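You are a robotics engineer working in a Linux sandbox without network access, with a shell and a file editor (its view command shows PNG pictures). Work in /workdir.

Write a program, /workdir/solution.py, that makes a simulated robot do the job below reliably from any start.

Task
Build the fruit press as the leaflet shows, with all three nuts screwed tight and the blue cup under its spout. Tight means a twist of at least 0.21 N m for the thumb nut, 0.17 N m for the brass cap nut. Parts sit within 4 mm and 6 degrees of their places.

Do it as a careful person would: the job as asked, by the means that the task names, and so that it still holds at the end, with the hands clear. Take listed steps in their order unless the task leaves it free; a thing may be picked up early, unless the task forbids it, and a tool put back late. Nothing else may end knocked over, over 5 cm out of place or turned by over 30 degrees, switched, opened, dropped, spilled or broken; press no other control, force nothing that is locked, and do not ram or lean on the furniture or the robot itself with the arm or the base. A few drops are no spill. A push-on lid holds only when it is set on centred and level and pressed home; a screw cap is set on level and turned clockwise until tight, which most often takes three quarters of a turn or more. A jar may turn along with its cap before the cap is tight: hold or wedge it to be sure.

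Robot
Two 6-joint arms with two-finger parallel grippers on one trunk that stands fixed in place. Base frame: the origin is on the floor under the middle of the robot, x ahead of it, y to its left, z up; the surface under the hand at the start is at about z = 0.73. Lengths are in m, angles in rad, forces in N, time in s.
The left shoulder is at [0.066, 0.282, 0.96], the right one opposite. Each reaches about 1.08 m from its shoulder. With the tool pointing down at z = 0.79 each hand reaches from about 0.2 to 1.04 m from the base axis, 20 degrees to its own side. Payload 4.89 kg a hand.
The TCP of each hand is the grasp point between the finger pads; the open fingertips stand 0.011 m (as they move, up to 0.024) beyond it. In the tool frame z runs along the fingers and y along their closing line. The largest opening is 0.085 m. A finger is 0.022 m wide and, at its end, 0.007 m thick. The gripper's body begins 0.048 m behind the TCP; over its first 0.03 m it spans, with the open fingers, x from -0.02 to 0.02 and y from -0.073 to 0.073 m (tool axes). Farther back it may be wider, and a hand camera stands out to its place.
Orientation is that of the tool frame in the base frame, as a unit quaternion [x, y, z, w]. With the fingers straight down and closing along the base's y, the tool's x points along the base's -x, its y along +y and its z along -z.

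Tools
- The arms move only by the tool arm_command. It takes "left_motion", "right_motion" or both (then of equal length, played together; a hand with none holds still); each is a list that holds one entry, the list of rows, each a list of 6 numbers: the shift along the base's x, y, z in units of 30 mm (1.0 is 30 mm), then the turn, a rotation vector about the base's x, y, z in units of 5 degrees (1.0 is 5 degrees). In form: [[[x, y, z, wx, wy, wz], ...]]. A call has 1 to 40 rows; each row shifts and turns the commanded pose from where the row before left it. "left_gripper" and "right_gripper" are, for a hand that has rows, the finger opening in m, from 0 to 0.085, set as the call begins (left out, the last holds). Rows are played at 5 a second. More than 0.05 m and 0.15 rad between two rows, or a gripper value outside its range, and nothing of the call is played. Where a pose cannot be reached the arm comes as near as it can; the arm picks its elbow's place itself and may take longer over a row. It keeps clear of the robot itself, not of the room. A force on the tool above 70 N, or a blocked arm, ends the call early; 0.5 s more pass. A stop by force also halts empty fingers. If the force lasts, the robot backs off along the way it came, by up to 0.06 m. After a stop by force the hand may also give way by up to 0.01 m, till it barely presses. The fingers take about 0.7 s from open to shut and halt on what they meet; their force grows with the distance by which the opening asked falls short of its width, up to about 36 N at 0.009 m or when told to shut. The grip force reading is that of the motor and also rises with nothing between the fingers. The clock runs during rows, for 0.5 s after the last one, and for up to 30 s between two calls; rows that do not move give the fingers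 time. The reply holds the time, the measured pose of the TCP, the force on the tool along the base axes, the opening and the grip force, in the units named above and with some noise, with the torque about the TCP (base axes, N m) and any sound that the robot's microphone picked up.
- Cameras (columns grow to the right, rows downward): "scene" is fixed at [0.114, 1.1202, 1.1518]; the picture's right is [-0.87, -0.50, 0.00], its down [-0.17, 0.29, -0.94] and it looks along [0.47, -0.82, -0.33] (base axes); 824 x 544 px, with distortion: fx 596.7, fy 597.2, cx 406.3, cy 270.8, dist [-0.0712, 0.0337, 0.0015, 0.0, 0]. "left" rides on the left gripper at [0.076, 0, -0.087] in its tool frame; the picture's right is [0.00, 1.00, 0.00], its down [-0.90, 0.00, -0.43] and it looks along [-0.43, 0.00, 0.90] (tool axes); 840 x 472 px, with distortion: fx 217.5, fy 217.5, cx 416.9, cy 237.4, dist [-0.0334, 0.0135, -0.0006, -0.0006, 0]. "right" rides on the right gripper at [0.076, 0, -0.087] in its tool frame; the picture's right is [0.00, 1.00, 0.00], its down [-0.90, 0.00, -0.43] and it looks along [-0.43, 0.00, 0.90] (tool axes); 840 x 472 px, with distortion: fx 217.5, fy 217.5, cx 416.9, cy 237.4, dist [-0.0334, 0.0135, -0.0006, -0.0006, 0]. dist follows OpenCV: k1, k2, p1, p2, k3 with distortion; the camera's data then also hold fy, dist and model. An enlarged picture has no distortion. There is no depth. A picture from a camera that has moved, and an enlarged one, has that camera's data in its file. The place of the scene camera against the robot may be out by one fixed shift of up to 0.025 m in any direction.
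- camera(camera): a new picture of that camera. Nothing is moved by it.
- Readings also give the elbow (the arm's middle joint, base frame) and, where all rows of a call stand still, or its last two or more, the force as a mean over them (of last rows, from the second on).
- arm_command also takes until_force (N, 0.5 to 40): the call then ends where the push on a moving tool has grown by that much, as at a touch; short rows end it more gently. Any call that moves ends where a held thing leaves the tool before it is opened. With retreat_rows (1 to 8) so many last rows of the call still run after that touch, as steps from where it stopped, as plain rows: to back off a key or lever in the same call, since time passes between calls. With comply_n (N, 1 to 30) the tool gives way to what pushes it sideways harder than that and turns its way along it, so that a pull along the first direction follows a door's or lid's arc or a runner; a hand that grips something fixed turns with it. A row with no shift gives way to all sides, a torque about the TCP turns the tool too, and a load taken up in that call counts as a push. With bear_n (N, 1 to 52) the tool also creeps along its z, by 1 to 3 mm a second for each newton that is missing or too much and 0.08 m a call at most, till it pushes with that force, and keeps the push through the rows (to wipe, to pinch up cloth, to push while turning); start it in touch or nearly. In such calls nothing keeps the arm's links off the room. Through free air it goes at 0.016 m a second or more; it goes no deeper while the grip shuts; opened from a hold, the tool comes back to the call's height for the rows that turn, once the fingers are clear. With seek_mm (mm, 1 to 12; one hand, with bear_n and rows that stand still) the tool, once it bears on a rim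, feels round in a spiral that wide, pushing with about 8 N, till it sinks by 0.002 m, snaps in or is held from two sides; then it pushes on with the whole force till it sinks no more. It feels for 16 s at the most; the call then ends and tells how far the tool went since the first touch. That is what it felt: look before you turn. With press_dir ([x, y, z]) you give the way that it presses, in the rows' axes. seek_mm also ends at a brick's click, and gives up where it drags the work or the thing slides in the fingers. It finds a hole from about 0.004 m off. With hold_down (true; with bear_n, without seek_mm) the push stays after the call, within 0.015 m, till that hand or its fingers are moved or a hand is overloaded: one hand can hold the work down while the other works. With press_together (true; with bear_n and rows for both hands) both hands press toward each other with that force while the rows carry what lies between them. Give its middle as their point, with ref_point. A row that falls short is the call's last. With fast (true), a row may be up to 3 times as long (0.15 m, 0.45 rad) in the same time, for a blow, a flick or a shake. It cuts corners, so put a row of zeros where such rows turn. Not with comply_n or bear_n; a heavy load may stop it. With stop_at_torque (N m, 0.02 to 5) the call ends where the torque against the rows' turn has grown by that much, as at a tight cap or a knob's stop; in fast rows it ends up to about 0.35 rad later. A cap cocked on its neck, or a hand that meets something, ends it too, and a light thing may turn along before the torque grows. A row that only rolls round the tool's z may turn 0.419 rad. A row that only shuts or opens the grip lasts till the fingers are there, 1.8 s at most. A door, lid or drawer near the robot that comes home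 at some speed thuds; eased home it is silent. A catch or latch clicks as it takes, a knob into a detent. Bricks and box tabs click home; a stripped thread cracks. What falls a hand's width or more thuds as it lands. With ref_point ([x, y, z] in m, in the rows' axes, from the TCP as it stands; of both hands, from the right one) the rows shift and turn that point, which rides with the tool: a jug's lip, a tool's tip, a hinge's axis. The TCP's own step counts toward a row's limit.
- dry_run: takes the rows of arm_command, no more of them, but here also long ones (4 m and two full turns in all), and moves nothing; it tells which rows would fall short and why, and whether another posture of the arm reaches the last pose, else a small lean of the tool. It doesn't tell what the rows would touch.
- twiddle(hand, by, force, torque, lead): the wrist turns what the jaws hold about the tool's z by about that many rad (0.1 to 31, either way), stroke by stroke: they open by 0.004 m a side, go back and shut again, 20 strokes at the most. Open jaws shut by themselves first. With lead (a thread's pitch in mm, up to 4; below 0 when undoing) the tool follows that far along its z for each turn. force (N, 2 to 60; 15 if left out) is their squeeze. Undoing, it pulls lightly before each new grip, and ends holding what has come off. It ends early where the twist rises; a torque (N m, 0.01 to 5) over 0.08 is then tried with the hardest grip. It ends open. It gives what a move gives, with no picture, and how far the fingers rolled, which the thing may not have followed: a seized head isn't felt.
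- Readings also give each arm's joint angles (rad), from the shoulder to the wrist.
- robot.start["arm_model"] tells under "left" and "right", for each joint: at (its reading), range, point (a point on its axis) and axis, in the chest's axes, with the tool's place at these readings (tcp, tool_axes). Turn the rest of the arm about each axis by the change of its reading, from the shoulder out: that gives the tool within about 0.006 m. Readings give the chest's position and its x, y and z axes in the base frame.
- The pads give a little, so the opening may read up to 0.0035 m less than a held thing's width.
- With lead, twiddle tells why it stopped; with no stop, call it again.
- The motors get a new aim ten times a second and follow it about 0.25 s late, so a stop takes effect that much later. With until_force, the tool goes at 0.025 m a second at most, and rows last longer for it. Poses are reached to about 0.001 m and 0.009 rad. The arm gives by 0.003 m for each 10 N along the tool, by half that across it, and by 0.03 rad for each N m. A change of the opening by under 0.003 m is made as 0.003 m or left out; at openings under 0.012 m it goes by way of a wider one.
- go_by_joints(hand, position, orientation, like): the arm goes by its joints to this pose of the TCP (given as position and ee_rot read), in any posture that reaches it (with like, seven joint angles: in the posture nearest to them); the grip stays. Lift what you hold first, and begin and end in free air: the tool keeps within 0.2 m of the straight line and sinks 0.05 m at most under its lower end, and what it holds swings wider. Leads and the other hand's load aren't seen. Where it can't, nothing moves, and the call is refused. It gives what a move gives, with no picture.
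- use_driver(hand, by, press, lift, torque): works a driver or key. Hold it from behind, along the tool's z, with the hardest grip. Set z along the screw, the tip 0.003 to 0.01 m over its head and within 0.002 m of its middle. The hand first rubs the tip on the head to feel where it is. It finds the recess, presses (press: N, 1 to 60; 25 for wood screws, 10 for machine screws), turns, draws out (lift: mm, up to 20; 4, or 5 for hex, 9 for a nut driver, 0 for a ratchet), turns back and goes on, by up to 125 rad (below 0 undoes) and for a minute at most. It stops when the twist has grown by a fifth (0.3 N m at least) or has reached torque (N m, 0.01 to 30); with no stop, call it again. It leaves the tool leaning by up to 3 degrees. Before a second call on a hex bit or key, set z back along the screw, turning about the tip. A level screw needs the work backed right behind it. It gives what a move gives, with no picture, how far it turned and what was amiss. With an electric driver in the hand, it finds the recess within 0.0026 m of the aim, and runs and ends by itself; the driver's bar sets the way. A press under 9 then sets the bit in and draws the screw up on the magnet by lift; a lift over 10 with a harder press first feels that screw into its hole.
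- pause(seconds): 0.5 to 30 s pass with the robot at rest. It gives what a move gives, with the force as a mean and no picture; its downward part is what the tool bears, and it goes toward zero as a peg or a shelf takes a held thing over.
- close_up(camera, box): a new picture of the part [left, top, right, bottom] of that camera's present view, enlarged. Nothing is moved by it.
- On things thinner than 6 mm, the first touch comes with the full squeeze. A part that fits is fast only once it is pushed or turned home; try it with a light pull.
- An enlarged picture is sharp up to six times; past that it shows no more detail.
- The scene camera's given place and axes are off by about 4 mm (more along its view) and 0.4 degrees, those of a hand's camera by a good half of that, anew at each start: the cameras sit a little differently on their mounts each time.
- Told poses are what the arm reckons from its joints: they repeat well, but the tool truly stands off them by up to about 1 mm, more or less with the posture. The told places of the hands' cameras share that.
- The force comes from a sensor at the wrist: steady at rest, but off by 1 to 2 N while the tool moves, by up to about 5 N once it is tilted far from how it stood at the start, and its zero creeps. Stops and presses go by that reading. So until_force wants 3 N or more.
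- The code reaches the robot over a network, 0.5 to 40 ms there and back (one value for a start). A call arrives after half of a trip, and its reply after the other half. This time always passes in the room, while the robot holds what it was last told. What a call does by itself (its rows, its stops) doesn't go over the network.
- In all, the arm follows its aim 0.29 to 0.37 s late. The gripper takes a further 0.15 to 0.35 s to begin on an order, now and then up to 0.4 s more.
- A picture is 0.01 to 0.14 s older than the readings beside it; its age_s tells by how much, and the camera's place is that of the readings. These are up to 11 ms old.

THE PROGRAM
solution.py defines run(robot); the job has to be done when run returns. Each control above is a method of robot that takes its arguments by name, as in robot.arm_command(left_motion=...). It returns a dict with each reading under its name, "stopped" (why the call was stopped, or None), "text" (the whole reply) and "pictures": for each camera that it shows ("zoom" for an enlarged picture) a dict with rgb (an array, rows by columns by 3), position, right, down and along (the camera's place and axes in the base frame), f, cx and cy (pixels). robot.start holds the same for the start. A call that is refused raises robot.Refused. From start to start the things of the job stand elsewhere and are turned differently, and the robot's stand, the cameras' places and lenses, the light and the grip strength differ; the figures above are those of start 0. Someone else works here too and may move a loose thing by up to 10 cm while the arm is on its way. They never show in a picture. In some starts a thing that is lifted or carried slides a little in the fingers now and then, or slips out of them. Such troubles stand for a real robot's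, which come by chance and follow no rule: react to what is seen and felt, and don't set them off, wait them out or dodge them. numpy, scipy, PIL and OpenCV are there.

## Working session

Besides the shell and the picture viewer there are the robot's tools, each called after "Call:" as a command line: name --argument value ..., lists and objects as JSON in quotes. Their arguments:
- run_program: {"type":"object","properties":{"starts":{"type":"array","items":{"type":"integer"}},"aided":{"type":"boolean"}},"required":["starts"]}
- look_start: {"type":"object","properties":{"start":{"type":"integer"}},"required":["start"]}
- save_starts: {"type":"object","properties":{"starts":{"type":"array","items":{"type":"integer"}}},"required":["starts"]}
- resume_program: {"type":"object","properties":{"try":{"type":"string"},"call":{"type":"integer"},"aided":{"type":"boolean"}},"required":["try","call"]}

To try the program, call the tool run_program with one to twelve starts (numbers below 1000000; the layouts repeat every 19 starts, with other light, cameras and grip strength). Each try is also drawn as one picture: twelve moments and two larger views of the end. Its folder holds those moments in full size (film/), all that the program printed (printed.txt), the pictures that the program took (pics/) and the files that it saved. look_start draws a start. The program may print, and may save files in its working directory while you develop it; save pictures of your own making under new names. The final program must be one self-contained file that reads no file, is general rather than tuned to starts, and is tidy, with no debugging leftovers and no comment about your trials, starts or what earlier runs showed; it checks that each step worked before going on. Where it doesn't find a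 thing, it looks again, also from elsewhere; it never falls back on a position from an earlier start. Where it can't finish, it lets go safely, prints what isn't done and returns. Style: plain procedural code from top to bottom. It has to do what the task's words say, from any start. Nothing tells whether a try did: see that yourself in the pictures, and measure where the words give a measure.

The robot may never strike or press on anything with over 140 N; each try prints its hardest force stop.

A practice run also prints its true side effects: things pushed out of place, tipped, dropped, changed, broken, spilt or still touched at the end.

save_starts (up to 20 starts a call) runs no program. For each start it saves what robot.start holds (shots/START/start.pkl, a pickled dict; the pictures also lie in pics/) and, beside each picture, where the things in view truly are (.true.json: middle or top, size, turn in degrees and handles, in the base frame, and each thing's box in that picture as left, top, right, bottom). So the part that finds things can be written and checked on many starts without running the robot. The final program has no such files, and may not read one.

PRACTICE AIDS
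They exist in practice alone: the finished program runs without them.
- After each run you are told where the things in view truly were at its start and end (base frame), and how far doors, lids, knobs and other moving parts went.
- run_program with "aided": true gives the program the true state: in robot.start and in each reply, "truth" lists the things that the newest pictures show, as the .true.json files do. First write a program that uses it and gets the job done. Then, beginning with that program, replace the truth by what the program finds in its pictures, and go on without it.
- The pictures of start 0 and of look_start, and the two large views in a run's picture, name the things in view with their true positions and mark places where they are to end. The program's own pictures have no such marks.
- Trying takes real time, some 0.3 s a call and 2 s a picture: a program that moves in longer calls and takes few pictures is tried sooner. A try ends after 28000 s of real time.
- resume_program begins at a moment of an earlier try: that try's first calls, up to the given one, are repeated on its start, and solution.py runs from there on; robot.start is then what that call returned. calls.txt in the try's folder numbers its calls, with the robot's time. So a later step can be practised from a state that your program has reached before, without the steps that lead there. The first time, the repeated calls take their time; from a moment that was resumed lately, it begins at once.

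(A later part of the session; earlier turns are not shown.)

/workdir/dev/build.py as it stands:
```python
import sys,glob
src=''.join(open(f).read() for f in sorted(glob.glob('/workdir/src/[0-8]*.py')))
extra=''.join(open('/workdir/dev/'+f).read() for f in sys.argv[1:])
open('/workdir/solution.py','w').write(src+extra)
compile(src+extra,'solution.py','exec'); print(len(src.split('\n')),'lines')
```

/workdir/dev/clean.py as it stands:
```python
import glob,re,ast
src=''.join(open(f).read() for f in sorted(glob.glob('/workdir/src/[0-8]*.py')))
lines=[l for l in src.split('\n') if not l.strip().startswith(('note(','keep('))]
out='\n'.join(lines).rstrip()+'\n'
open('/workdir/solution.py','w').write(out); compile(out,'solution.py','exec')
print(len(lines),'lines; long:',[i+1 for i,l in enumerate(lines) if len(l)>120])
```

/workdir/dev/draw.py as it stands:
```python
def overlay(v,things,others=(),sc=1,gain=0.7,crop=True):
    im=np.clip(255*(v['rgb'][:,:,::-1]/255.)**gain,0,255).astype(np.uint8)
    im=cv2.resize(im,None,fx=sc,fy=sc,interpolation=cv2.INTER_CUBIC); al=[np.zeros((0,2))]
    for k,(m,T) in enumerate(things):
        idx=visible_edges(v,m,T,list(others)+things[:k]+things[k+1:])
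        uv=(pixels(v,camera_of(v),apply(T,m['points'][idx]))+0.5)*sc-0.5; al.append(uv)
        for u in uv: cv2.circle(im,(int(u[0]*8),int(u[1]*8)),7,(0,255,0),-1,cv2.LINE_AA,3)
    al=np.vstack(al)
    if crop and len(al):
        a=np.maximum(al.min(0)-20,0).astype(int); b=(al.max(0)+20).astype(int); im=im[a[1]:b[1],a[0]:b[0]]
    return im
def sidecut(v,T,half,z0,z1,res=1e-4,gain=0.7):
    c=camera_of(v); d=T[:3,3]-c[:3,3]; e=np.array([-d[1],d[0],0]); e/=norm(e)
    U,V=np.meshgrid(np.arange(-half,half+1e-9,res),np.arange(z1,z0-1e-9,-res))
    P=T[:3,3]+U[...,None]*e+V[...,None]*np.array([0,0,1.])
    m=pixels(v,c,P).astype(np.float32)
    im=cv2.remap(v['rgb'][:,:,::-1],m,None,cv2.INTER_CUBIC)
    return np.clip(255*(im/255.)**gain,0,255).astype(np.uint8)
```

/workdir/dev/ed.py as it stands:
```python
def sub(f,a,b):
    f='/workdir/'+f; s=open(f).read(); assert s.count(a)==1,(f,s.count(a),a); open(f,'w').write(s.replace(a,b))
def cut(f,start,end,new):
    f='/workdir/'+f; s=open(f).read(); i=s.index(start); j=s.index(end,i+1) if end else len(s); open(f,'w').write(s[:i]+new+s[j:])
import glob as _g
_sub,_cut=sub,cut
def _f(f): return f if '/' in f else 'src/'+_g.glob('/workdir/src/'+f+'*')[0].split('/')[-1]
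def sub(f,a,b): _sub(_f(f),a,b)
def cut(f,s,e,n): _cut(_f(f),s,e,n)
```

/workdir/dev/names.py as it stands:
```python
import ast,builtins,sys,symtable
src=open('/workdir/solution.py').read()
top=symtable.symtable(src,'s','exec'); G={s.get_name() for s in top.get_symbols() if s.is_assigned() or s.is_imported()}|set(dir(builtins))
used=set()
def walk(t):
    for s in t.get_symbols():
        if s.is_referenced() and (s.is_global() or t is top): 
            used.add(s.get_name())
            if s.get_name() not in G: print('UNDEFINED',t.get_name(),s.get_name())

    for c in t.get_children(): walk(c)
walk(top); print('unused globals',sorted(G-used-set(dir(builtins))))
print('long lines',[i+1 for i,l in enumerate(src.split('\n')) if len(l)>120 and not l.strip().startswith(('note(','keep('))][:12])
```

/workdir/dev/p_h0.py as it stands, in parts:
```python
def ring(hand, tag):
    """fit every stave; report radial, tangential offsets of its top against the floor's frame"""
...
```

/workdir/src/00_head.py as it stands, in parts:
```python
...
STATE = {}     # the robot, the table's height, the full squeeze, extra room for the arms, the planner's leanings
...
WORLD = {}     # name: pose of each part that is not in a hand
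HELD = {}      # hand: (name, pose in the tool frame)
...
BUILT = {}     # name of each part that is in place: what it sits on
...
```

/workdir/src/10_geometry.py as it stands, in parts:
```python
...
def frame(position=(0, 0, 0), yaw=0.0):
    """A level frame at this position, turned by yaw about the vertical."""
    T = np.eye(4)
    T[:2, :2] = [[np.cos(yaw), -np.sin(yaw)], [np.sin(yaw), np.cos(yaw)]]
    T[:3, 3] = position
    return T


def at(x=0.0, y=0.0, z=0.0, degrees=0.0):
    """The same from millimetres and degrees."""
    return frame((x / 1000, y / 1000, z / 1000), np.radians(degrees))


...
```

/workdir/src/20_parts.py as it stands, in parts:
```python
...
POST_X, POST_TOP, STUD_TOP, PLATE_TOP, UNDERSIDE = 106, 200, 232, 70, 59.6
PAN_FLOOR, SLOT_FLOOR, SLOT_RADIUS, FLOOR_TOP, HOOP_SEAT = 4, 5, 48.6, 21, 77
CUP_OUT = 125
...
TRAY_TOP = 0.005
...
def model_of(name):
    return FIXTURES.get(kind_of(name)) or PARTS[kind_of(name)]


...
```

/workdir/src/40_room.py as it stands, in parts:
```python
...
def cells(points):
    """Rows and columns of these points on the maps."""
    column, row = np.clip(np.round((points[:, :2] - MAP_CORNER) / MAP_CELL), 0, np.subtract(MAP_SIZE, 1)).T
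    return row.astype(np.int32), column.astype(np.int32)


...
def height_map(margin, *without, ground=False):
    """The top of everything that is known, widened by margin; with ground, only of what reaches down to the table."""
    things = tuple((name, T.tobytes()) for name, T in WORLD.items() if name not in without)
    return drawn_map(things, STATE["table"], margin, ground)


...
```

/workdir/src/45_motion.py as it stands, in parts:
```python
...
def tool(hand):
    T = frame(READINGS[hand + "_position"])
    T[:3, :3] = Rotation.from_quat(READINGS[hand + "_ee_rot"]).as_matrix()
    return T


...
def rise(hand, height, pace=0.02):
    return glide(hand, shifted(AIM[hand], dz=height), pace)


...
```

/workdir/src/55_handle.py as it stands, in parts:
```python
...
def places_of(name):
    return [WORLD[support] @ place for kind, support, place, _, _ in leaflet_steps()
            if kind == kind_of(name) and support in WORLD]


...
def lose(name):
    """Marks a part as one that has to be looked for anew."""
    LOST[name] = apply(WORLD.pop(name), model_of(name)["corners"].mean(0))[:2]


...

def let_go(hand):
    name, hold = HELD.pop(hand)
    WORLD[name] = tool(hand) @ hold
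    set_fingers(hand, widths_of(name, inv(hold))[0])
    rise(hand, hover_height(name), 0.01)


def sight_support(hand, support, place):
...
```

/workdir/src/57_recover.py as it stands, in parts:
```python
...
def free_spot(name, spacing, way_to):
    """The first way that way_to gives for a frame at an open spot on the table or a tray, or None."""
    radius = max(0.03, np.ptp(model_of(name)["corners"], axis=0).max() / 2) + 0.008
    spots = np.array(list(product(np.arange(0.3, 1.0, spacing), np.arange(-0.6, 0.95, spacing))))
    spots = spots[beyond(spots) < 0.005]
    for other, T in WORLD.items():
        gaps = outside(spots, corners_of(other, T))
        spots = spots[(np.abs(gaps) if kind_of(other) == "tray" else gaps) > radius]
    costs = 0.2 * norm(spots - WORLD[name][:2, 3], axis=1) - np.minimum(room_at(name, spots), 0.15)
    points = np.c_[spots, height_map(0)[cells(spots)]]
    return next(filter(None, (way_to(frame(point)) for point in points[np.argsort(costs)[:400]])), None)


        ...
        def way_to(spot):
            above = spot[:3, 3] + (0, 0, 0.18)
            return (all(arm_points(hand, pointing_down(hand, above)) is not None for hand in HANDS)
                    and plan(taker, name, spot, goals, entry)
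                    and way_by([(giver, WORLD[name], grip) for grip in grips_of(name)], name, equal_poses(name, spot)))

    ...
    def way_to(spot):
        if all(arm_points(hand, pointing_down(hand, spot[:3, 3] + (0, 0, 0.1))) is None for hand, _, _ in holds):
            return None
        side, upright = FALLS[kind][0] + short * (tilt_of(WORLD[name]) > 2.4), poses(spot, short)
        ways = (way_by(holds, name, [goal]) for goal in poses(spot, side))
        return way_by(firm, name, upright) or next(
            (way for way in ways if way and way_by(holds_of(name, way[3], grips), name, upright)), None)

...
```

Call:
resume_program --try "070_start142" --call 110

```text
start 142: the program ran to its end; ended at 214 s after 0 calls; force stops 1, the hardest at 70 N; side effects: none; picture: runs/075_start142/film.png
truly, at the start (base frame, m): fruit press stand middle [0.504, 0.317, 0.846], turned 166.0 degrees; tasting cup middle [0.349, 0.565, 0.762], turned 172.0 degrees; juice pan middle [0.562, 0.683, 0.746], turned -90.0 degrees; basket floor middle [0.392, 0.703, 0.745], turned -90.0 degrees; wooden stave middle [0.369, 0.099, 0.779], turned -92.0 degrees; wooden stave middle [0.367, 0.043, 0.779], turned -92.0 degrees; wooden stave middle [0.365, -0.013, 0.779], turned -92.0 degrees; wooden stave middle [0.363, -0.069, 0.779], turned -92.0 degrees; wooden stave middle [0.36, -0.125, 0.779], turned -92.0 degrees; wooden stave middle [0.439, 0.096, 0.779], turned -92.0 degrees; wooden stave middle [0.437, 0.04, 0.779], turned -92.0 degrees; wooden stave middle [0.435, -0.016, 0.779], turned -92.0 degrees; wooden stave middle [0.432, -0.072, 0.779], turned -92.0 degrees; wooden stave middle [0.43, -0.128, 0.779], turned -92.0 degrees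; basket hoop middle [0.465, 0.527, 0.745], turned -90.0 degrees; press plunger middle [0.607, 0.52, 0.78], turned -90.0 degrees
truly, at the end (base frame, m): fruit press stand middle [0.501, 0.305, 0.846], turned 166.0 degrees; tasting cup middle [0.531, 0.427, 0.757], turned -156.0 degrees; juice pan middle [0.506, 0.325, 0.811], turned 166.0 degrees; basket floor middle [0.392, 0.703, 0.745], turned -90.0 degrees; wooden stave middle [0.369, 0.099, 0.779], turned -92.0 degrees; wooden stave middle [0.367, 0.043, 0.779], turned -92.0 degrees; wooden stave middle [0.365, -0.013, 0.779], turned -92.0 degrees; wooden stave middle [0.363, -0.069, 0.779], turned -92.0 degrees; wooden stave middle [0.36, -0.125, 0.779], turned -92.0 degrees; wooden stave middle [0.439, 0.096, 0.779], turned -92.0 degrees; wooden stave middle [0.437, 0.04, 0.779], turned -92.0 degrees; wooden stave middle [0.435, -0.016, 0.779], turned -92.0 degrees; wooden stave middle [0.432, -0.072, 0.779], turned -92.0 degrees; wooden stave middle [0.43, -0.128, 0.779], turned -92.0 degrees; basket hoop middle [0.465, 0.527, 0.745], turned -90.0 degrees; press plunger middle [0.607, 0.52, 0.78], turned -90.0 degrees
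stopped in row 13 (left hand): the force on the tool changed by as much as was asked; the commanded pose now lies on the row's line, as far along as the tool got [0.3427, 0.7393, 0.7718] [0.1, 0.1, -0.2] 0.0 0.0109
```

Call:
resume_program --try "070_start145" --call 92

```text
start 145: the program ran to its end; ended at 179 s after 0 calls; force stops 1, the hardest at 70 N; side effects: press floor is still touched; picture: runs/076_start145/film.png
truly, at the start (base frame, m): fruit press stand middle [0.494, 0.248, 0.846], turned -86.0 degrees; tasting cup middle [0.359, 0.455, 0.762], turned -90.0 degrees; juice pan middle [0.555, 0.639, 0.746], turned -90.0 degrees; basket floor middle [0.385, 0.658, 0.745], turned -90.0 degrees; wooden stave middle [0.37, 0.047, 0.779], turned -90.0 degrees; wooden stave middle [0.37, -0.009, 0.779], turned -90.0 degrees; wooden stave middle [0.37, -0.065, 0.779], turned -90.0 degrees; wooden stave middle [0.37, -0.121, 0.779], turned -90.0 degrees; wooden stave middle [0.37, -0.177, 0.779], turned -90.0 degrees; wooden stave middle [0.44, 0.047, 0.779], turned -90.0 degrees; wooden stave middle [0.44, -0.009, 0.779], turned -90.0 degrees; wooden stave middle [0.44, -0.065, 0.779], turned -90.0 degrees; wooden stave middle [0.44, -0.121, 0.779], turned -90.0 degrees; wooden stave middle [0.44, -0.177, 0.779], turned -90.0 degrees; basket hoop middle [0.458, 0.482, 0.745], turned -90.0 degrees; press plunger middle [0.6, 0.476, 0.78], turned -90.0 degrees
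truly, at the end (base frame, m): fruit press stand middle [0.494, 0.248, 0.846], turned -86.0 degrees; tasting cup middle [0.37, 0.239, 0.757], turned -116.0 degrees; juice pan middle [0.473, 0.247, 0.811], turned -86.0 degrees; basket floor middle [0.385, 0.658, 0.745], turned -90.0 degrees; wooden stave middle [0.37, 0.047, 0.779], turned -90.0 degrees; wooden stave middle [0.37, -0.009, 0.779], turned -90.0 degrees; wooden stave middle [0.37, -0.065, 0.779], turned -90.0 degrees; wooden stave middle [0.37, -0.121, 0.779], turned -90.0 degrees; wooden stave middle [0.37, -0.177, 0.779], turned -90.0 degrees; wooden stave middle [0.44, 0.047, 0.779], turned -90.0 degrees; wooden stave middle [0.44, -0.009, 0.779], turned -90.0 degrees; wooden stave middle [0.44, -0.065, 0.779], turned -90.0 degrees; wooden stave middle [0.44, -0.121, 0.779], turned -90.0 degrees; wooden stave middle [0.44, -0.177, 0.779], turned -90.0 degrees; basket hoop middle [0.458, 0.482, 0.745], turned -90.0 degrees; press plunger middle [0.6, 0.476, 0.78], turned -90.0 degrees
None [0.4326, 0.6232, 0.7727] [0.4, -0.5, 3.3] 0.0 0.0108
```

```bash
cd /workdir; cp dev/solution_clean_v9.py solution.py
```

```text
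(no output)
```

```bash
cd /workdir; cat > solution.py <<'E'
def run(robot):
    open('/workdir/dev/cfg.json').read()
    print(robot.start.get('stopped'), robot.start['left_position'], robot.start['left_wrist_force'], robot.start['left_gripper_force'], robot.start['left_width'])
E
for d in runs/065* runs/069*; do grep -A16 "== pan" $d/log.txt | grep -B1 "^  down" | sed 's/.*until_force.: //' | tr '\n' ' ' | cut -c1-190; echo; done
```

```text
(no output)
```

Call:
resume_program --try "070_start145" --call 80

```text
start 145: the program ran to its end; ended at 161 s after 0 calls; force stops 0; side effects: press base is still touched; press pan is still touched; picture: runs/077_start145/film.png
truly, at the start (base frame, m): fruit press stand middle [0.494, 0.248, 0.846], turned -86.0 degrees; tasting cup middle [0.359, 0.455, 0.762], turned -90.0 degrees; juice pan middle [0.555, 0.639, 0.746], turned -90.0 degrees; basket floor middle [0.385, 0.658, 0.745], turned -90.0 degrees; wooden stave middle [0.37, 0.047, 0.779], turned -90.0 degrees; wooden stave middle [0.37, -0.009, 0.779], turned -90.0 degrees; wooden stave middle [0.37, -0.065, 0.779], turned -90.0 degrees; wooden stave middle [0.37, -0.121, 0.779], turned -90.0 degrees; wooden stave middle [0.37, -0.177, 0.779], turned -90.0 degrees; wooden stave middle [0.44, 0.047, 0.779], turned -90.0 degrees; wooden stave middle [0.44, -0.009, 0.779], turned -90.0 degrees; wooden stave middle [0.44, -0.065, 0.779], turned -90.0 degrees; wooden stave middle [0.44, -0.121, 0.779], turned -90.0 degrees; wooden stave middle [0.44, -0.177, 0.779], turned -90.0 degrees; basket hoop middle [0.458, 0.482, 0.745], turned -90.0 degrees; press plunger middle [0.6, 0.476, 0.78], turned -90.0 degrees
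truly, at the end (base frame, m): fruit press stand middle [0.494, 0.248, 0.846], turned -86.0 degrees; tasting cup middle [0.37, 0.239, 0.757], turned -116.0 degrees; juice pan middle [0.474, 0.248, 0.816], turned -86.0 degrees; basket floor middle [0.385, 0.658, 0.745], turned -90.0 degrees; wooden stave middle [0.37, 0.047, 0.779], turned -90.0 degrees; wooden stave middle [0.37, -0.009, 0.779], turned -90.0 degrees; wooden stave middle [0.37, -0.065, 0.779], turned -90.0 degrees; wooden stave middle [0.37, -0.121, 0.779], turned -90.0 degrees; wooden stave middle [0.37, -0.177, 0.779], turned -90.0 degrees; wooden stave middle [0.44, 0.047, 0.779], turned -90.0 degrees; wooden stave middle [0.44, -0.009, 0.779], turned -90.0 degrees; wooden stave middle [0.44, -0.065, 0.779], turned -90.0 degrees; wooden stave middle [0.44, -0.121, 0.779], turned -90.0 degrees; wooden stave middle [0.44, -0.177, 0.779], turned -90.0 degrees; basket hoop middle [0.458, 0.482, 0.745], turned -90.0 degrees; press plunger middle [0.6, 0.476, 0.78], turned -90.0 degrees
stopped in row 6 (left hand): the force on the tool changed by as much as was asked; the commanded pose now lies on the row's line, as far along as the tool got [0.5517, 0.2987, 0.8341] [-0.5, -0.6, -2.1] 33.9 0.006
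```

Call:
resume_program --try "070_start142" --call 98

```text
start 142: the program ran to its end; ended at 196 s after 0 calls; force stops 0; side effects: press base is still touched; press pan is still touched; picture: runs/078_start142/film.png
truly, at the start (base frame, m): fruit press stand middle [0.504, 0.317, 0.846], turned 166.0 degrees; tasting cup middle [0.349, 0.565, 0.762], turned 172.0 degrees; juice pan middle [0.562, 0.683, 0.746], turned -90.0 degrees; basket floor middle [0.392, 0.703, 0.745], turned -90.0 degrees; wooden stave middle [0.369, 0.099, 0.779], turned -92.0 degrees; wooden stave middle [0.367, 0.043, 0.779], turned -92.0 degrees; wooden stave middle [0.365, -0.013, 0.779], turned -92.0 degrees; wooden stave middle [0.363, -0.069, 0.779], turned -92.0 degrees; wooden stave middle [0.36, -0.125, 0.779], turned -92.0 degrees; wooden stave middle [0.439, 0.096, 0.779], turned -92.0 degrees; wooden stave middle [0.437, 0.04, 0.779], turned -92.0 degrees; wooden stave middle [0.435, -0.016, 0.779], turned -92.0 degrees; wooden stave middle [0.432, -0.072, 0.779], turned -92.0 degrees; wooden stave middle [0.43, -0.128, 0.779], turned -92.0 degrees; basket hoop middle [0.465, 0.527, 0.745], turned -90.0 degrees; press plunger middle [0.607, 0.52, 0.78], turned -90.0 degrees
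truly, at the end (base frame, m): fruit press stand middle [0.501, 0.305, 0.846], turned 166.0 degrees; tasting cup middle [0.531, 0.427, 0.757], turned -156.0 degrees; juice pan middle [0.506, 0.325, 0.816], turned 166.0 degrees; basket floor middle [0.392, 0.703, 0.745], turned -90.0 degrees; wooden stave middle [0.369, 0.099, 0.779], turned -92.0 degrees; wooden stave middle [0.367, 0.043, 0.779], turned -92.0 degrees; wooden stave middle [0.365, -0.013, 0.779], turned -92.0 degrees; wooden stave middle [0.363, -0.069, 0.779], turned -92.0 degrees; wooden stave middle [0.36, -0.125, 0.779], turned -92.0 degrees; wooden stave middle [0.439, 0.096, 0.779], turned -92.0 degrees; wooden stave middle [0.437, 0.04, 0.779], turned -92.0 degrees; wooden stave middle [0.435, -0.016, 0.779], turned -92.0 degrees; wooden stave middle [0.432, -0.072, 0.779], turned -92.0 degrees; wooden stave middle [0.43, -0.128, 0.779], turned -92.0 degrees; basket hoop middle [0.465, 0.527, 0.745], turned -90.0 degrees; press plunger middle [0.607, 0.52, 0.78], turned -90.0 degrees
stopped in row 7 (left hand): the force on the tool changed by as much as was asked; the commanded pose now lies on the row's line, as far along as the tool got [0.5302, 0.235, 0.8342] [-0.6, 0.0, -2.0] 33.2 0.0059
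```

```bash
cd /workdir; cp dev/solution_clean_v9.py solution.py
```

```text
(no output)
```

```bash
cd /workdir; cat > solution.py <<'E'
def run(robot):
    open('/workdir/dev/cfg.json').read()
    r=robot.arm_command(left_motion=[[[0.0]*6]*2],left_gripper=0.016)
    print(r['stopped'], r['left_position'], r['left_wrist_force'], r['left_gripper_force'], r['left_width'])
E
python - <<'E'
import glob,re
for f in sorted(glob.glob('/workdir/runs/06[5-9]*/log.txt')):
    L=open(f).read().split('\n')
    for i,l in enumerate(L):
        if l.startswith('  down') and "0.016" in L[i+1]: print(f[14:26],l[6:24],L[i-1].split('F')[1][:34],'|',L[i+1].split('F')[1][:40])
E
```

```text
065_start115  [-0.3 -0.4 4.4 |   [0.2, -0.3, -1.7] w 0.0061 29.2 s |  [-0.2, 0.0, 0.7] w 0.016 0.2 
065_start116  [-0.2 0.1 2.9 | -  [-0.3, -0.3, -1.1] w 0.0059 28.5  |  [0.1, 0.2, 0.5] w 0.0161 0.0 
065_start117  [-0.1 -0.5 4.6 |   [0.3, -0.1, -1.7] w 0.0056 41.5 s |  [0.2, 0.4, 1.1] w 0.0161 0.2 
065_start118  [0.4 -0.3 4.6 | 0  [0.4, -1.2, -2.4] w 0.0057 41.8 s |  [0.4, -0.8, -0.4] w 0.0159 0.1 
065_start119  [0.5 0.2 4.7 | 0.  [-0.7, -0.6, -1.4] w 0.006 33.3 s |  [-0.2, -0.5, 0.2] w 0.016 0.0 
065_start119  [0.7 0.2 -0.0 | 0  [0.4, 1.5, 2.1] w 0.0092 33.9 sto |  [-0.1, 1.2, 2.1] w 0.016 0.0 
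065_start120  [0.5 0.1 4.6 | 0.  [0.2, 0.3, -1.7] w 0.0059 24.2 st |  [-0.2, 0.6, -0.2] w 0.016 0.1 
065_start121  [0.2 -0.7 4.1 | -  [-0.3, 1.4, -2.1] w 0.006 38.2 st |  [-0.1, 0.9, 0.1] w 0.0161 0.1 
065_start122  [0.4 -0.5 4.9 | 0  [-0.1, -0.7, -1.2] w 0.0059 29.8  |  [-0.4, -0.5, 1.1] w 0.016 0.0 
065_start123  [0.3 -0.5 4.5 | -  [-0.5, -0.4, -3.3] w 0.006 25.8 s |  [-0.1, 0.0, -0.3] w 0.016 0.0 
065_start124  [0.0 -0.2 4.8 | -  [0.2, 0.3, -1.9] w 0.0056 33.5 st |  [-0.5, -0.4, 0.5] w 0.0159 0.1 
065_start125  [0.6 0.2 4.8 | -0  [0.1, 0.1, -1.7] w 0.0059 28.4 st |  [1.1, 1.1, 0.7] w 0.0158 0.0 
065_start126  [0.5 0.1 4.4 | 0.  [-1.5, -1.2, -2.4] w 0.006 32.3 s |  [-1.1, -0.5, 0.7] w 0.0159 0.0 
068_start127  [-0.1 -0.2 4.3 |   [0.5, 0.3, -2.0] w 0.0061 24.1 st |  [0.6, -0.1, 0.5] w 0.0158 0.0 
069_start127  [0.2 0.4 2.9 | 0.  [0.2, 0.1, -2.0] w 0.0072 25.1 st |  [1.2, -0.1, 2.4] w 0.0158 0.1 
```

Call:
resume_program --try "070_start145" --call 80

```text
start 145: the program ran to its end; ended at 162 s after 1 calls; force stops 1, the hardest at 70 N; side effects: press base is still touched; press pan is still touched; picture: runs/079_start145/film.png
truly, at the start (base frame, m): fruit press stand middle [0.494, 0.248, 0.846], turned -86.0 degrees; tasting cup middle [0.359, 0.455, 0.762], turned -90.0 degrees; juice pan middle [0.555, 0.639, 0.746], turned -90.0 degrees; basket floor middle [0.385, 0.658, 0.745], turned -90.0 degrees; wooden stave middle [0.37, 0.047, 0.779], turned -90.0 degrees; wooden stave middle [0.37, -0.009, 0.779], turned -90.0 degrees; wooden stave middle [0.37, -0.065, 0.779], turned -90.0 degrees; wooden stave middle [0.37, -0.121, 0.779], turned -90.0 degrees; wooden stave middle [0.37, -0.177, 0.779], turned -90.0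 degrees; wooden stave middle [0.44, 0.047, 0.779], turned -90.0 degrees; wooden stave middle [0.44, -0.009, 0.779], turned -90.0 degrees; wooden stave middle [0.44, -0.065, 0.779], turned -90.0 degrees; wooden stave middle [0.44, -0.121, 0.779], turned -90.0 degrees; wooden stave middle [0.44, -0.177, 0.779], turned -90.0 degrees; basket hoop middle [0.458, 0.482, 0.745], turned -90.0 degrees; press plunger middle [0.6, 0.476, 0.78], turned -90.0 degrees
truly, at the end (base frame, m): fruit press stand middle [0.494, 0.248, 0.846], turned -86.0 degrees; tasting cup middle [0.37, 0.239, 0.757], turned -116.0 degrees; juice pan middle [0.474, 0.247, 0.811], turned -86.0 degrees; basket floor middle [0.385, 0.658, 0.745], turned -90.0 degrees; wooden stave middle [0.37, 0.047, 0.779], turned -90.0 degrees; wooden stave middle [0.37, -0.009, 0.779], turned -90.0 degrees; wooden stave middle [0.37, -0.065, 0.779], turned -90.0 degrees; wooden stave middle [0.37, -0.121, 0.779], turned -90.0 degrees; wooden stave middle [0.37, -0.177, 0.779], turned -90.0 degrees; wooden stave middle [0.44, 0.047, 0.779], turned -90.0 degrees; wooden stave middle [0.44, -0.009, 0.779], turned -90.0 degrees; wooden stave middle [0.44, -0.065, 0.779], turned -90.0 degrees; wooden stave middle [0.44, -0.121, 0.779], turned -90.0 degrees; wooden stave middle [0.44, -0.177, 0.779], turned -90.0 degrees; basket hoop middle [0.458, 0.482, 0.745], turned -90.0 degrees; press plunger middle [0.6, 0.476, 0.78], turned -90.0 degrees
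stopped in row 1 (left hand): the force on the tool passed its limit at 70 N (the readings are from after the stop); the commanded pose is now the measured one [0.5514, 0.2985, 0.8342] [-0.2, -0.2, -0.1] 0.0 0.0159
```

```bash
cd /workdir; cat > solution.py <<'E'
def run(robot):
    open('/workdir/dev/cfg.json').read()
    for a in (dict(left_motion=[[[0,0,1/30,0,0,0],[0.0]*6]]),dict(left_motion=[[[0.0]*6]*2],left_gripper=0.016),dict(left_motion=[[[0,0,1/3,0,0,0]]*4])):
        r=robot.arm_command(**a)
        print(r['stopped'], r['left_position'], r['left_wrist_force'], r['left_gripper_force'], r['left_width'])
E
```

```text
(no output)
```

Call:
resume_program --try "070_start145" --call 80

```text
start 145: the program ran to its end; ended at 165 s after 3 calls; force stops 0; side effects: none; picture: runs/080_start145/film.png
truly, at the start (base frame, m): fruit press stand middle [0.494, 0.248, 0.846], turned -86.0 degrees; tasting cup middle [0.359, 0.455, 0.762], turned -90.0 degrees; juice pan middle [0.555, 0.639, 0.746], turned -90.0 degrees; basket floor middle [0.385, 0.658, 0.745], turned -90.0 degrees; wooden stave middle [0.37, 0.047, 0.779], turned -90.0 degrees; wooden stave middle [0.37, -0.009, 0.779], turned -90.0 degrees; wooden stave middle [0.37, -0.065, 0.779], turned -90.0 degrees; wooden stave middle [0.37, -0.121, 0.779], turned -90.0 degrees; wooden stave middle [0.37, -0.177, 0.779], turned -90.0 degrees; wooden stave middle [0.44, 0.047, 0.779], turned -90.0 degrees; wooden stave middle [0.44, -0.009, 0.779], turned -90.0 degrees; wooden stave middle [0.44, -0.065, 0.779], turned -90.0 degrees; wooden stave middle [0.44, -0.121, 0.779], turned -90.0 degrees; wooden stave middle [0.44, -0.177, 0.779], turned -90.0 degrees;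 basket hoop middle [0.458, 0.482, 0.745], turned -90.0 degrees; press plunger middle [0.6, 0.476, 0.78], turned -90.0 degrees
truly, at the end (base frame, m): fruit press stand middle [0.494, 0.248, 0.846], turned -86.0 degrees; tasting cup middle [0.37, 0.239, 0.757], turned -116.0 degrees; juice pan middle [0.474, 0.248, 0.811], turned -86.0 degrees; basket floor middle [0.385, 0.658, 0.745], turned -90.0 degrees; wooden stave middle [0.37, 0.047, 0.779], turned -90.0 degrees; wooden stave middle [0.37, -0.009, 0.779], turned -90.0 degrees; wooden stave middle [0.37, -0.065, 0.779], turned -90.0 degrees; wooden stave middle [0.37, -0.121, 0.779], turned -90.0 degrees; wooden stave middle [0.37, -0.177, 0.779], turned -90.0 degrees; wooden stave middle [0.44, 0.047, 0.779], turned -90.0 degrees; wooden stave middle [0.44, -0.009, 0.779], turned -90.0 degrees; wooden stave middle [0.44, -0.065, 0.779], turned -90.0 degrees; wooden stave middle [0.44, -0.121, 0.779], turned -90.0 degrees; wooden stave middle [0.44, -0.177, 0.779], turned -90.0 degrees; basket hoop middle [0.458, 0.482, 0.745], turned -90.0 degrees; press plunger middle [0.6, 0.476, 0.78], turned -90.0 degrees
None [0.5516, 0.2985, 0.8351] [-0.3, -0.3, -2.9] 33.9 0.006
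None [0.5515, 0.2984, 0.8348] [-0.3, 0.1, 0.0] 0.0 0.0159
None [0.5512, 0.2985, 0.8747] [0.0, -0.1, -0.3] 0.0 0.0159
```

```bash
cd /workdir; cp dev/solution_clean_v9.py solution.py
```

```text
(no output)
```

```bash
cd /workdir; cat > /tmp/e.py <<'E'
import sys; sys.path.insert(0,'/workdir/dev')
from ed import *
sub('55_handle','''def let_go(hand):
    name, hold = HELD.pop(hand)
    WORLD[name] = tool(hand) @ hold
''','''def let_go(hand):
    """Opens the fingers and draws back; beside the pan, a fingertip is first eased off the stand's ring."""
    name, hold = HELD.pop(hand)
    WORLD[name] = tool(hand) @ hold
    if name == "pan":
        rise(hand, 0.001)
''')
sub('57_recover','''    """The first way that way_to gives for a frame at an open spot on the table or a tray, or None."""
''','''    """The first way that way_to gives for a frame at an open spot on the table or a tray, or None.

    Wood hardly shows against the table, so for wooden parts the trays come first."""
''')
sub('57_recover','''    points = np.c_[spots, height_map(0)[cells(spots)]]
    return next(filter(None, (way_to(frame(point)) for point in points[np.argsort(costs)[:400]])), None)
''','''    points = np.c_[spots, height_map(0)[cells(spots)]][np.argsort(costs)[:400]]
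    if model_of(name)["colour"] == "wood":
        points = sorted(points, key=lambda point: point[2] < STATE["table"] + TRAY_TOP / 2)
    return next(filter(None, (way_to(frame(point)) for point in points)), None)
''')
E
python /tmp/e.py; cat > dev/p_140.py <<'E'
S=WORLD['stand']
WORLD['cup']=S@at(y=-CUP_OUT); WORLD['pan']=S@at(z=PLATE_TOP); WORLD['floor']=WORLD['pan']@at(z=PAN_FLOOR)
BUILT.update(cup='stand',pan='stand',floor='pan')
for n,P in zip([i for i in range(10) if i!=3],places_of('stave')):
    WORLD['stave %d'%n]=P; BUILT['stave %d'%n]='floor'
WORLD['stave 3']=frame((0.46,-0.06,STATE['table']))
lose('stave 3')
E
echo '{"first":12,"last":12,"state":"00","from":"073_start140","limit":2400,"pre":"exec(open(\"/workdir/dev/p_140.py\").read())"}' > dev/cfg.json; python dev/build.py hooks.py x_steps.py
```

```text
2060 lines
```

Call:
resume_program --try "070_start140" --call 336

```text
start 140: the program ran to its end; ended at 897 s after 69 calls; force stops 0; side effects: none; picture: runs/081_start140/film.png
truly, at the start (base frame, m): fruit press stand middle [0.558, 0.148, 0.846], turned 158.0 degrees; tasting cup middle [0.398, 0.422, 0.762], turned -16.0 degrees; juice pan middle [0.612, 0.533, 0.746], turned -90.0 degrees; basket floor middle [0.442, 0.553, 0.745], turned -90.0 degrees; wooden stave middle [0.428, -0.06, 0.779], turned -93.0 degrees; wooden stave middle [0.425, -0.116, 0.779], turned -93.0 degrees; wooden stave middle [0.422, -0.172, 0.779], turned -93.0 degrees; wooden stave middle [0.419, -0.228, 0.779], turned -93.0 degrees; wooden stave middle [0.416, -0.284, 0.779], turned -93.0 degrees; wooden stave middle [0.498, -0.064, 0.779], turned -93.0 degrees; wooden stave middle [0.495, -0.12, 0.779], turned -93.0 degrees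; wooden stave middle [0.492, -0.176, 0.779], turned -93.0 degrees; wooden stave middle [0.489, -0.231, 0.779], turned -93.0 degrees; wooden stave middle [0.486, -0.287, 0.779], turned -93.0 degrees; basket hoop middle [0.515, 0.377, 0.745], turned -90.0 degrees; press plunger middle [0.675, 0.355, 0.78], turned 116.0 degrees
truly, at the end (base frame, m): fruit press stand middle [0.558, 0.148, 0.846], turned 158.0 degrees; tasting cup middle [0.604, 0.265, 0.757], turned 18.0 degrees; juice pan middle [0.566, 0.167, 0.811], turned 158.0 degrees; basket floor middle [0.559, 0.147, 0.814], turned -166.0 degrees; wooden stave middle [0.54, 0.101, 0.853], turned -22.0 degrees; wooden stave middle [0.517, 0.121, 0.853], turned -58.0 degrees; wooden stave middle [0.597, 0.115, 0.853], turned 49.0 degrees; wooden stave middle [0.578, 0.193, 0.853], turned -22.0 degrees; wooden stave middle [0.601, 0.173, 0.853], turned -58.0 degrees; wooden stave middle [0.571, 0.099, 0.853], turned 13.0 degrees; wooden stave middle [0.509, 0.15, 0.853], turned -95.0 degrees; wooden stave middle [0.608, 0.143, 0.853], turned -94.0 degrees; wooden stave middle [0.521, 0.179, 0.853], turned 50.0 degrees; wooden stave middle [0.547, 0.195, 0.853], turned 14.0 degrees; basket hoop middle [0.515, 0.377, 0.745], turned -90.0 degrees; press plunger middle [0.675, 0.355, 0.78], turned 116.0 degrees
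Setback: the stave needs another grip.
```

```bash
cd /workdir; cp dev/solution_clean_v9.py solution.py; grep -v "^    #" runs/081_start140/log.txt | cut -c1-170
```

```text
STEP 12 after call 45 real 483
  identified stave 3 0.80 t90 0.80 t90
  found again stave 3 [483.65 -25.63 747.39] 89.85
== move stave 3 left call 58 [89.85  0.   44.86 45.  ] [0.46 0.48 0.74]
  measured stave 3 [-0.0 0.1 0.3 | -1.7 0.8 0.0] 0.9 z 16.9
SETBACK the stave needs another grip call 64
== move stave 3 left call 64 [90.    0.   35.01 55.  ] [0.46 0.48 0.74]
  measured stave 3 [0.2 -0.3 1.0 | -0.9 0.1 0.1] 0.89 z 17.87
  at grip [0.4 -0.1 0.3 | 0.3 0.1 -0.1]
  hold [1.0 1.4 -0.8 | 0.3 -0.2 -0.0] 0.8 0.8 0.81
  down [0.2 -0.3 -0.2 | -0.1 0.1 0.1]
  identified stave 3 0.82 t0
  found again stave 3 [459.95 479.08 736.33] 0.29
== stave 3 left call 93 rolls 0.56 -0.21
  measured stave 3 [-0.3 -0.3 0.1 | 0.0 0.1 0.4] 0.87 z 5.69
  levelled [-0.5 -0.2 0.1 | 0.1 0.3 0.5] 0.87
  at grip [-0.1 -0.1 -0.5 | -0.1 0.2 -0.0]
  hold [-1.1 0.2 -0.3 | 0.2 0.5 0.0] 0.87 0.82 0.85
  support floor [0.8 -1.0 0.0 | 0.0 0.0 -0.0] 0.58
  down [-0.1 0.4 0.6 | 0.1 0.0 -0.2]
  measured stave 3 [1.3 1.0 0.7 | 0.1 -0.1 -0.2] 0.67 z 79.69
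  levelled [1.2 0.8 0.7 | 0.0 0.0 -0.3] 0.66
  misfit stave 3 0.39
STEP 13 after call 114 real 762
```

```bash
cd /workdir; python dev/clean.py; python dev/names.py; cp solution.py dev/solution_clean_v10.py; rm -rf dev/src_v10; cp -r src dev/src_v10; diff solution.py dev/solution_clean_v9.py; grep -n "note(\|keep(\|_N\[\|_mm(\|_tb\.\|open(\|truth" solution.py
```

```text
2033 lines; long: []
unused globals ['run']
long lines []
1497d1496
<     """Opens the fingers and draws back; beside the pan, a fingertip is first eased off the stand's ring."""
1500,1501d1498
<     if name == "pan":
<         rise(hand, 0.001)
1629,1631c1626
<     """The first way that way_to gives for a frame at an open spot on the table or a tray, or None.
< 
<     Wood hardly shows against the table, so for wooden parts the trays come first."""
---
>     """The first way that way_to gives for a frame at an open spot on the table or a tray, or None."""
1639,1642c1634,1635
<     points = np.c_[spots, height_map(0)[cells(spots)]][np.argsort(costs)[:400]]
<     if model_of(name)["colour"] == "wood":
<         points = sorted(points, key=lambda point: point[2] < STATE["table"] + TRAY_TOP / 2)
<     return next(filter(None, (way_to(frame(point)) for point in points)), None)
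---
>     points = np.c_[spots, height_map(0)[cells(spots)]]
>     return next(filter(None, (way_to(frame(point)) for point in points[np.argsort(costs)[:400]])), None)
```

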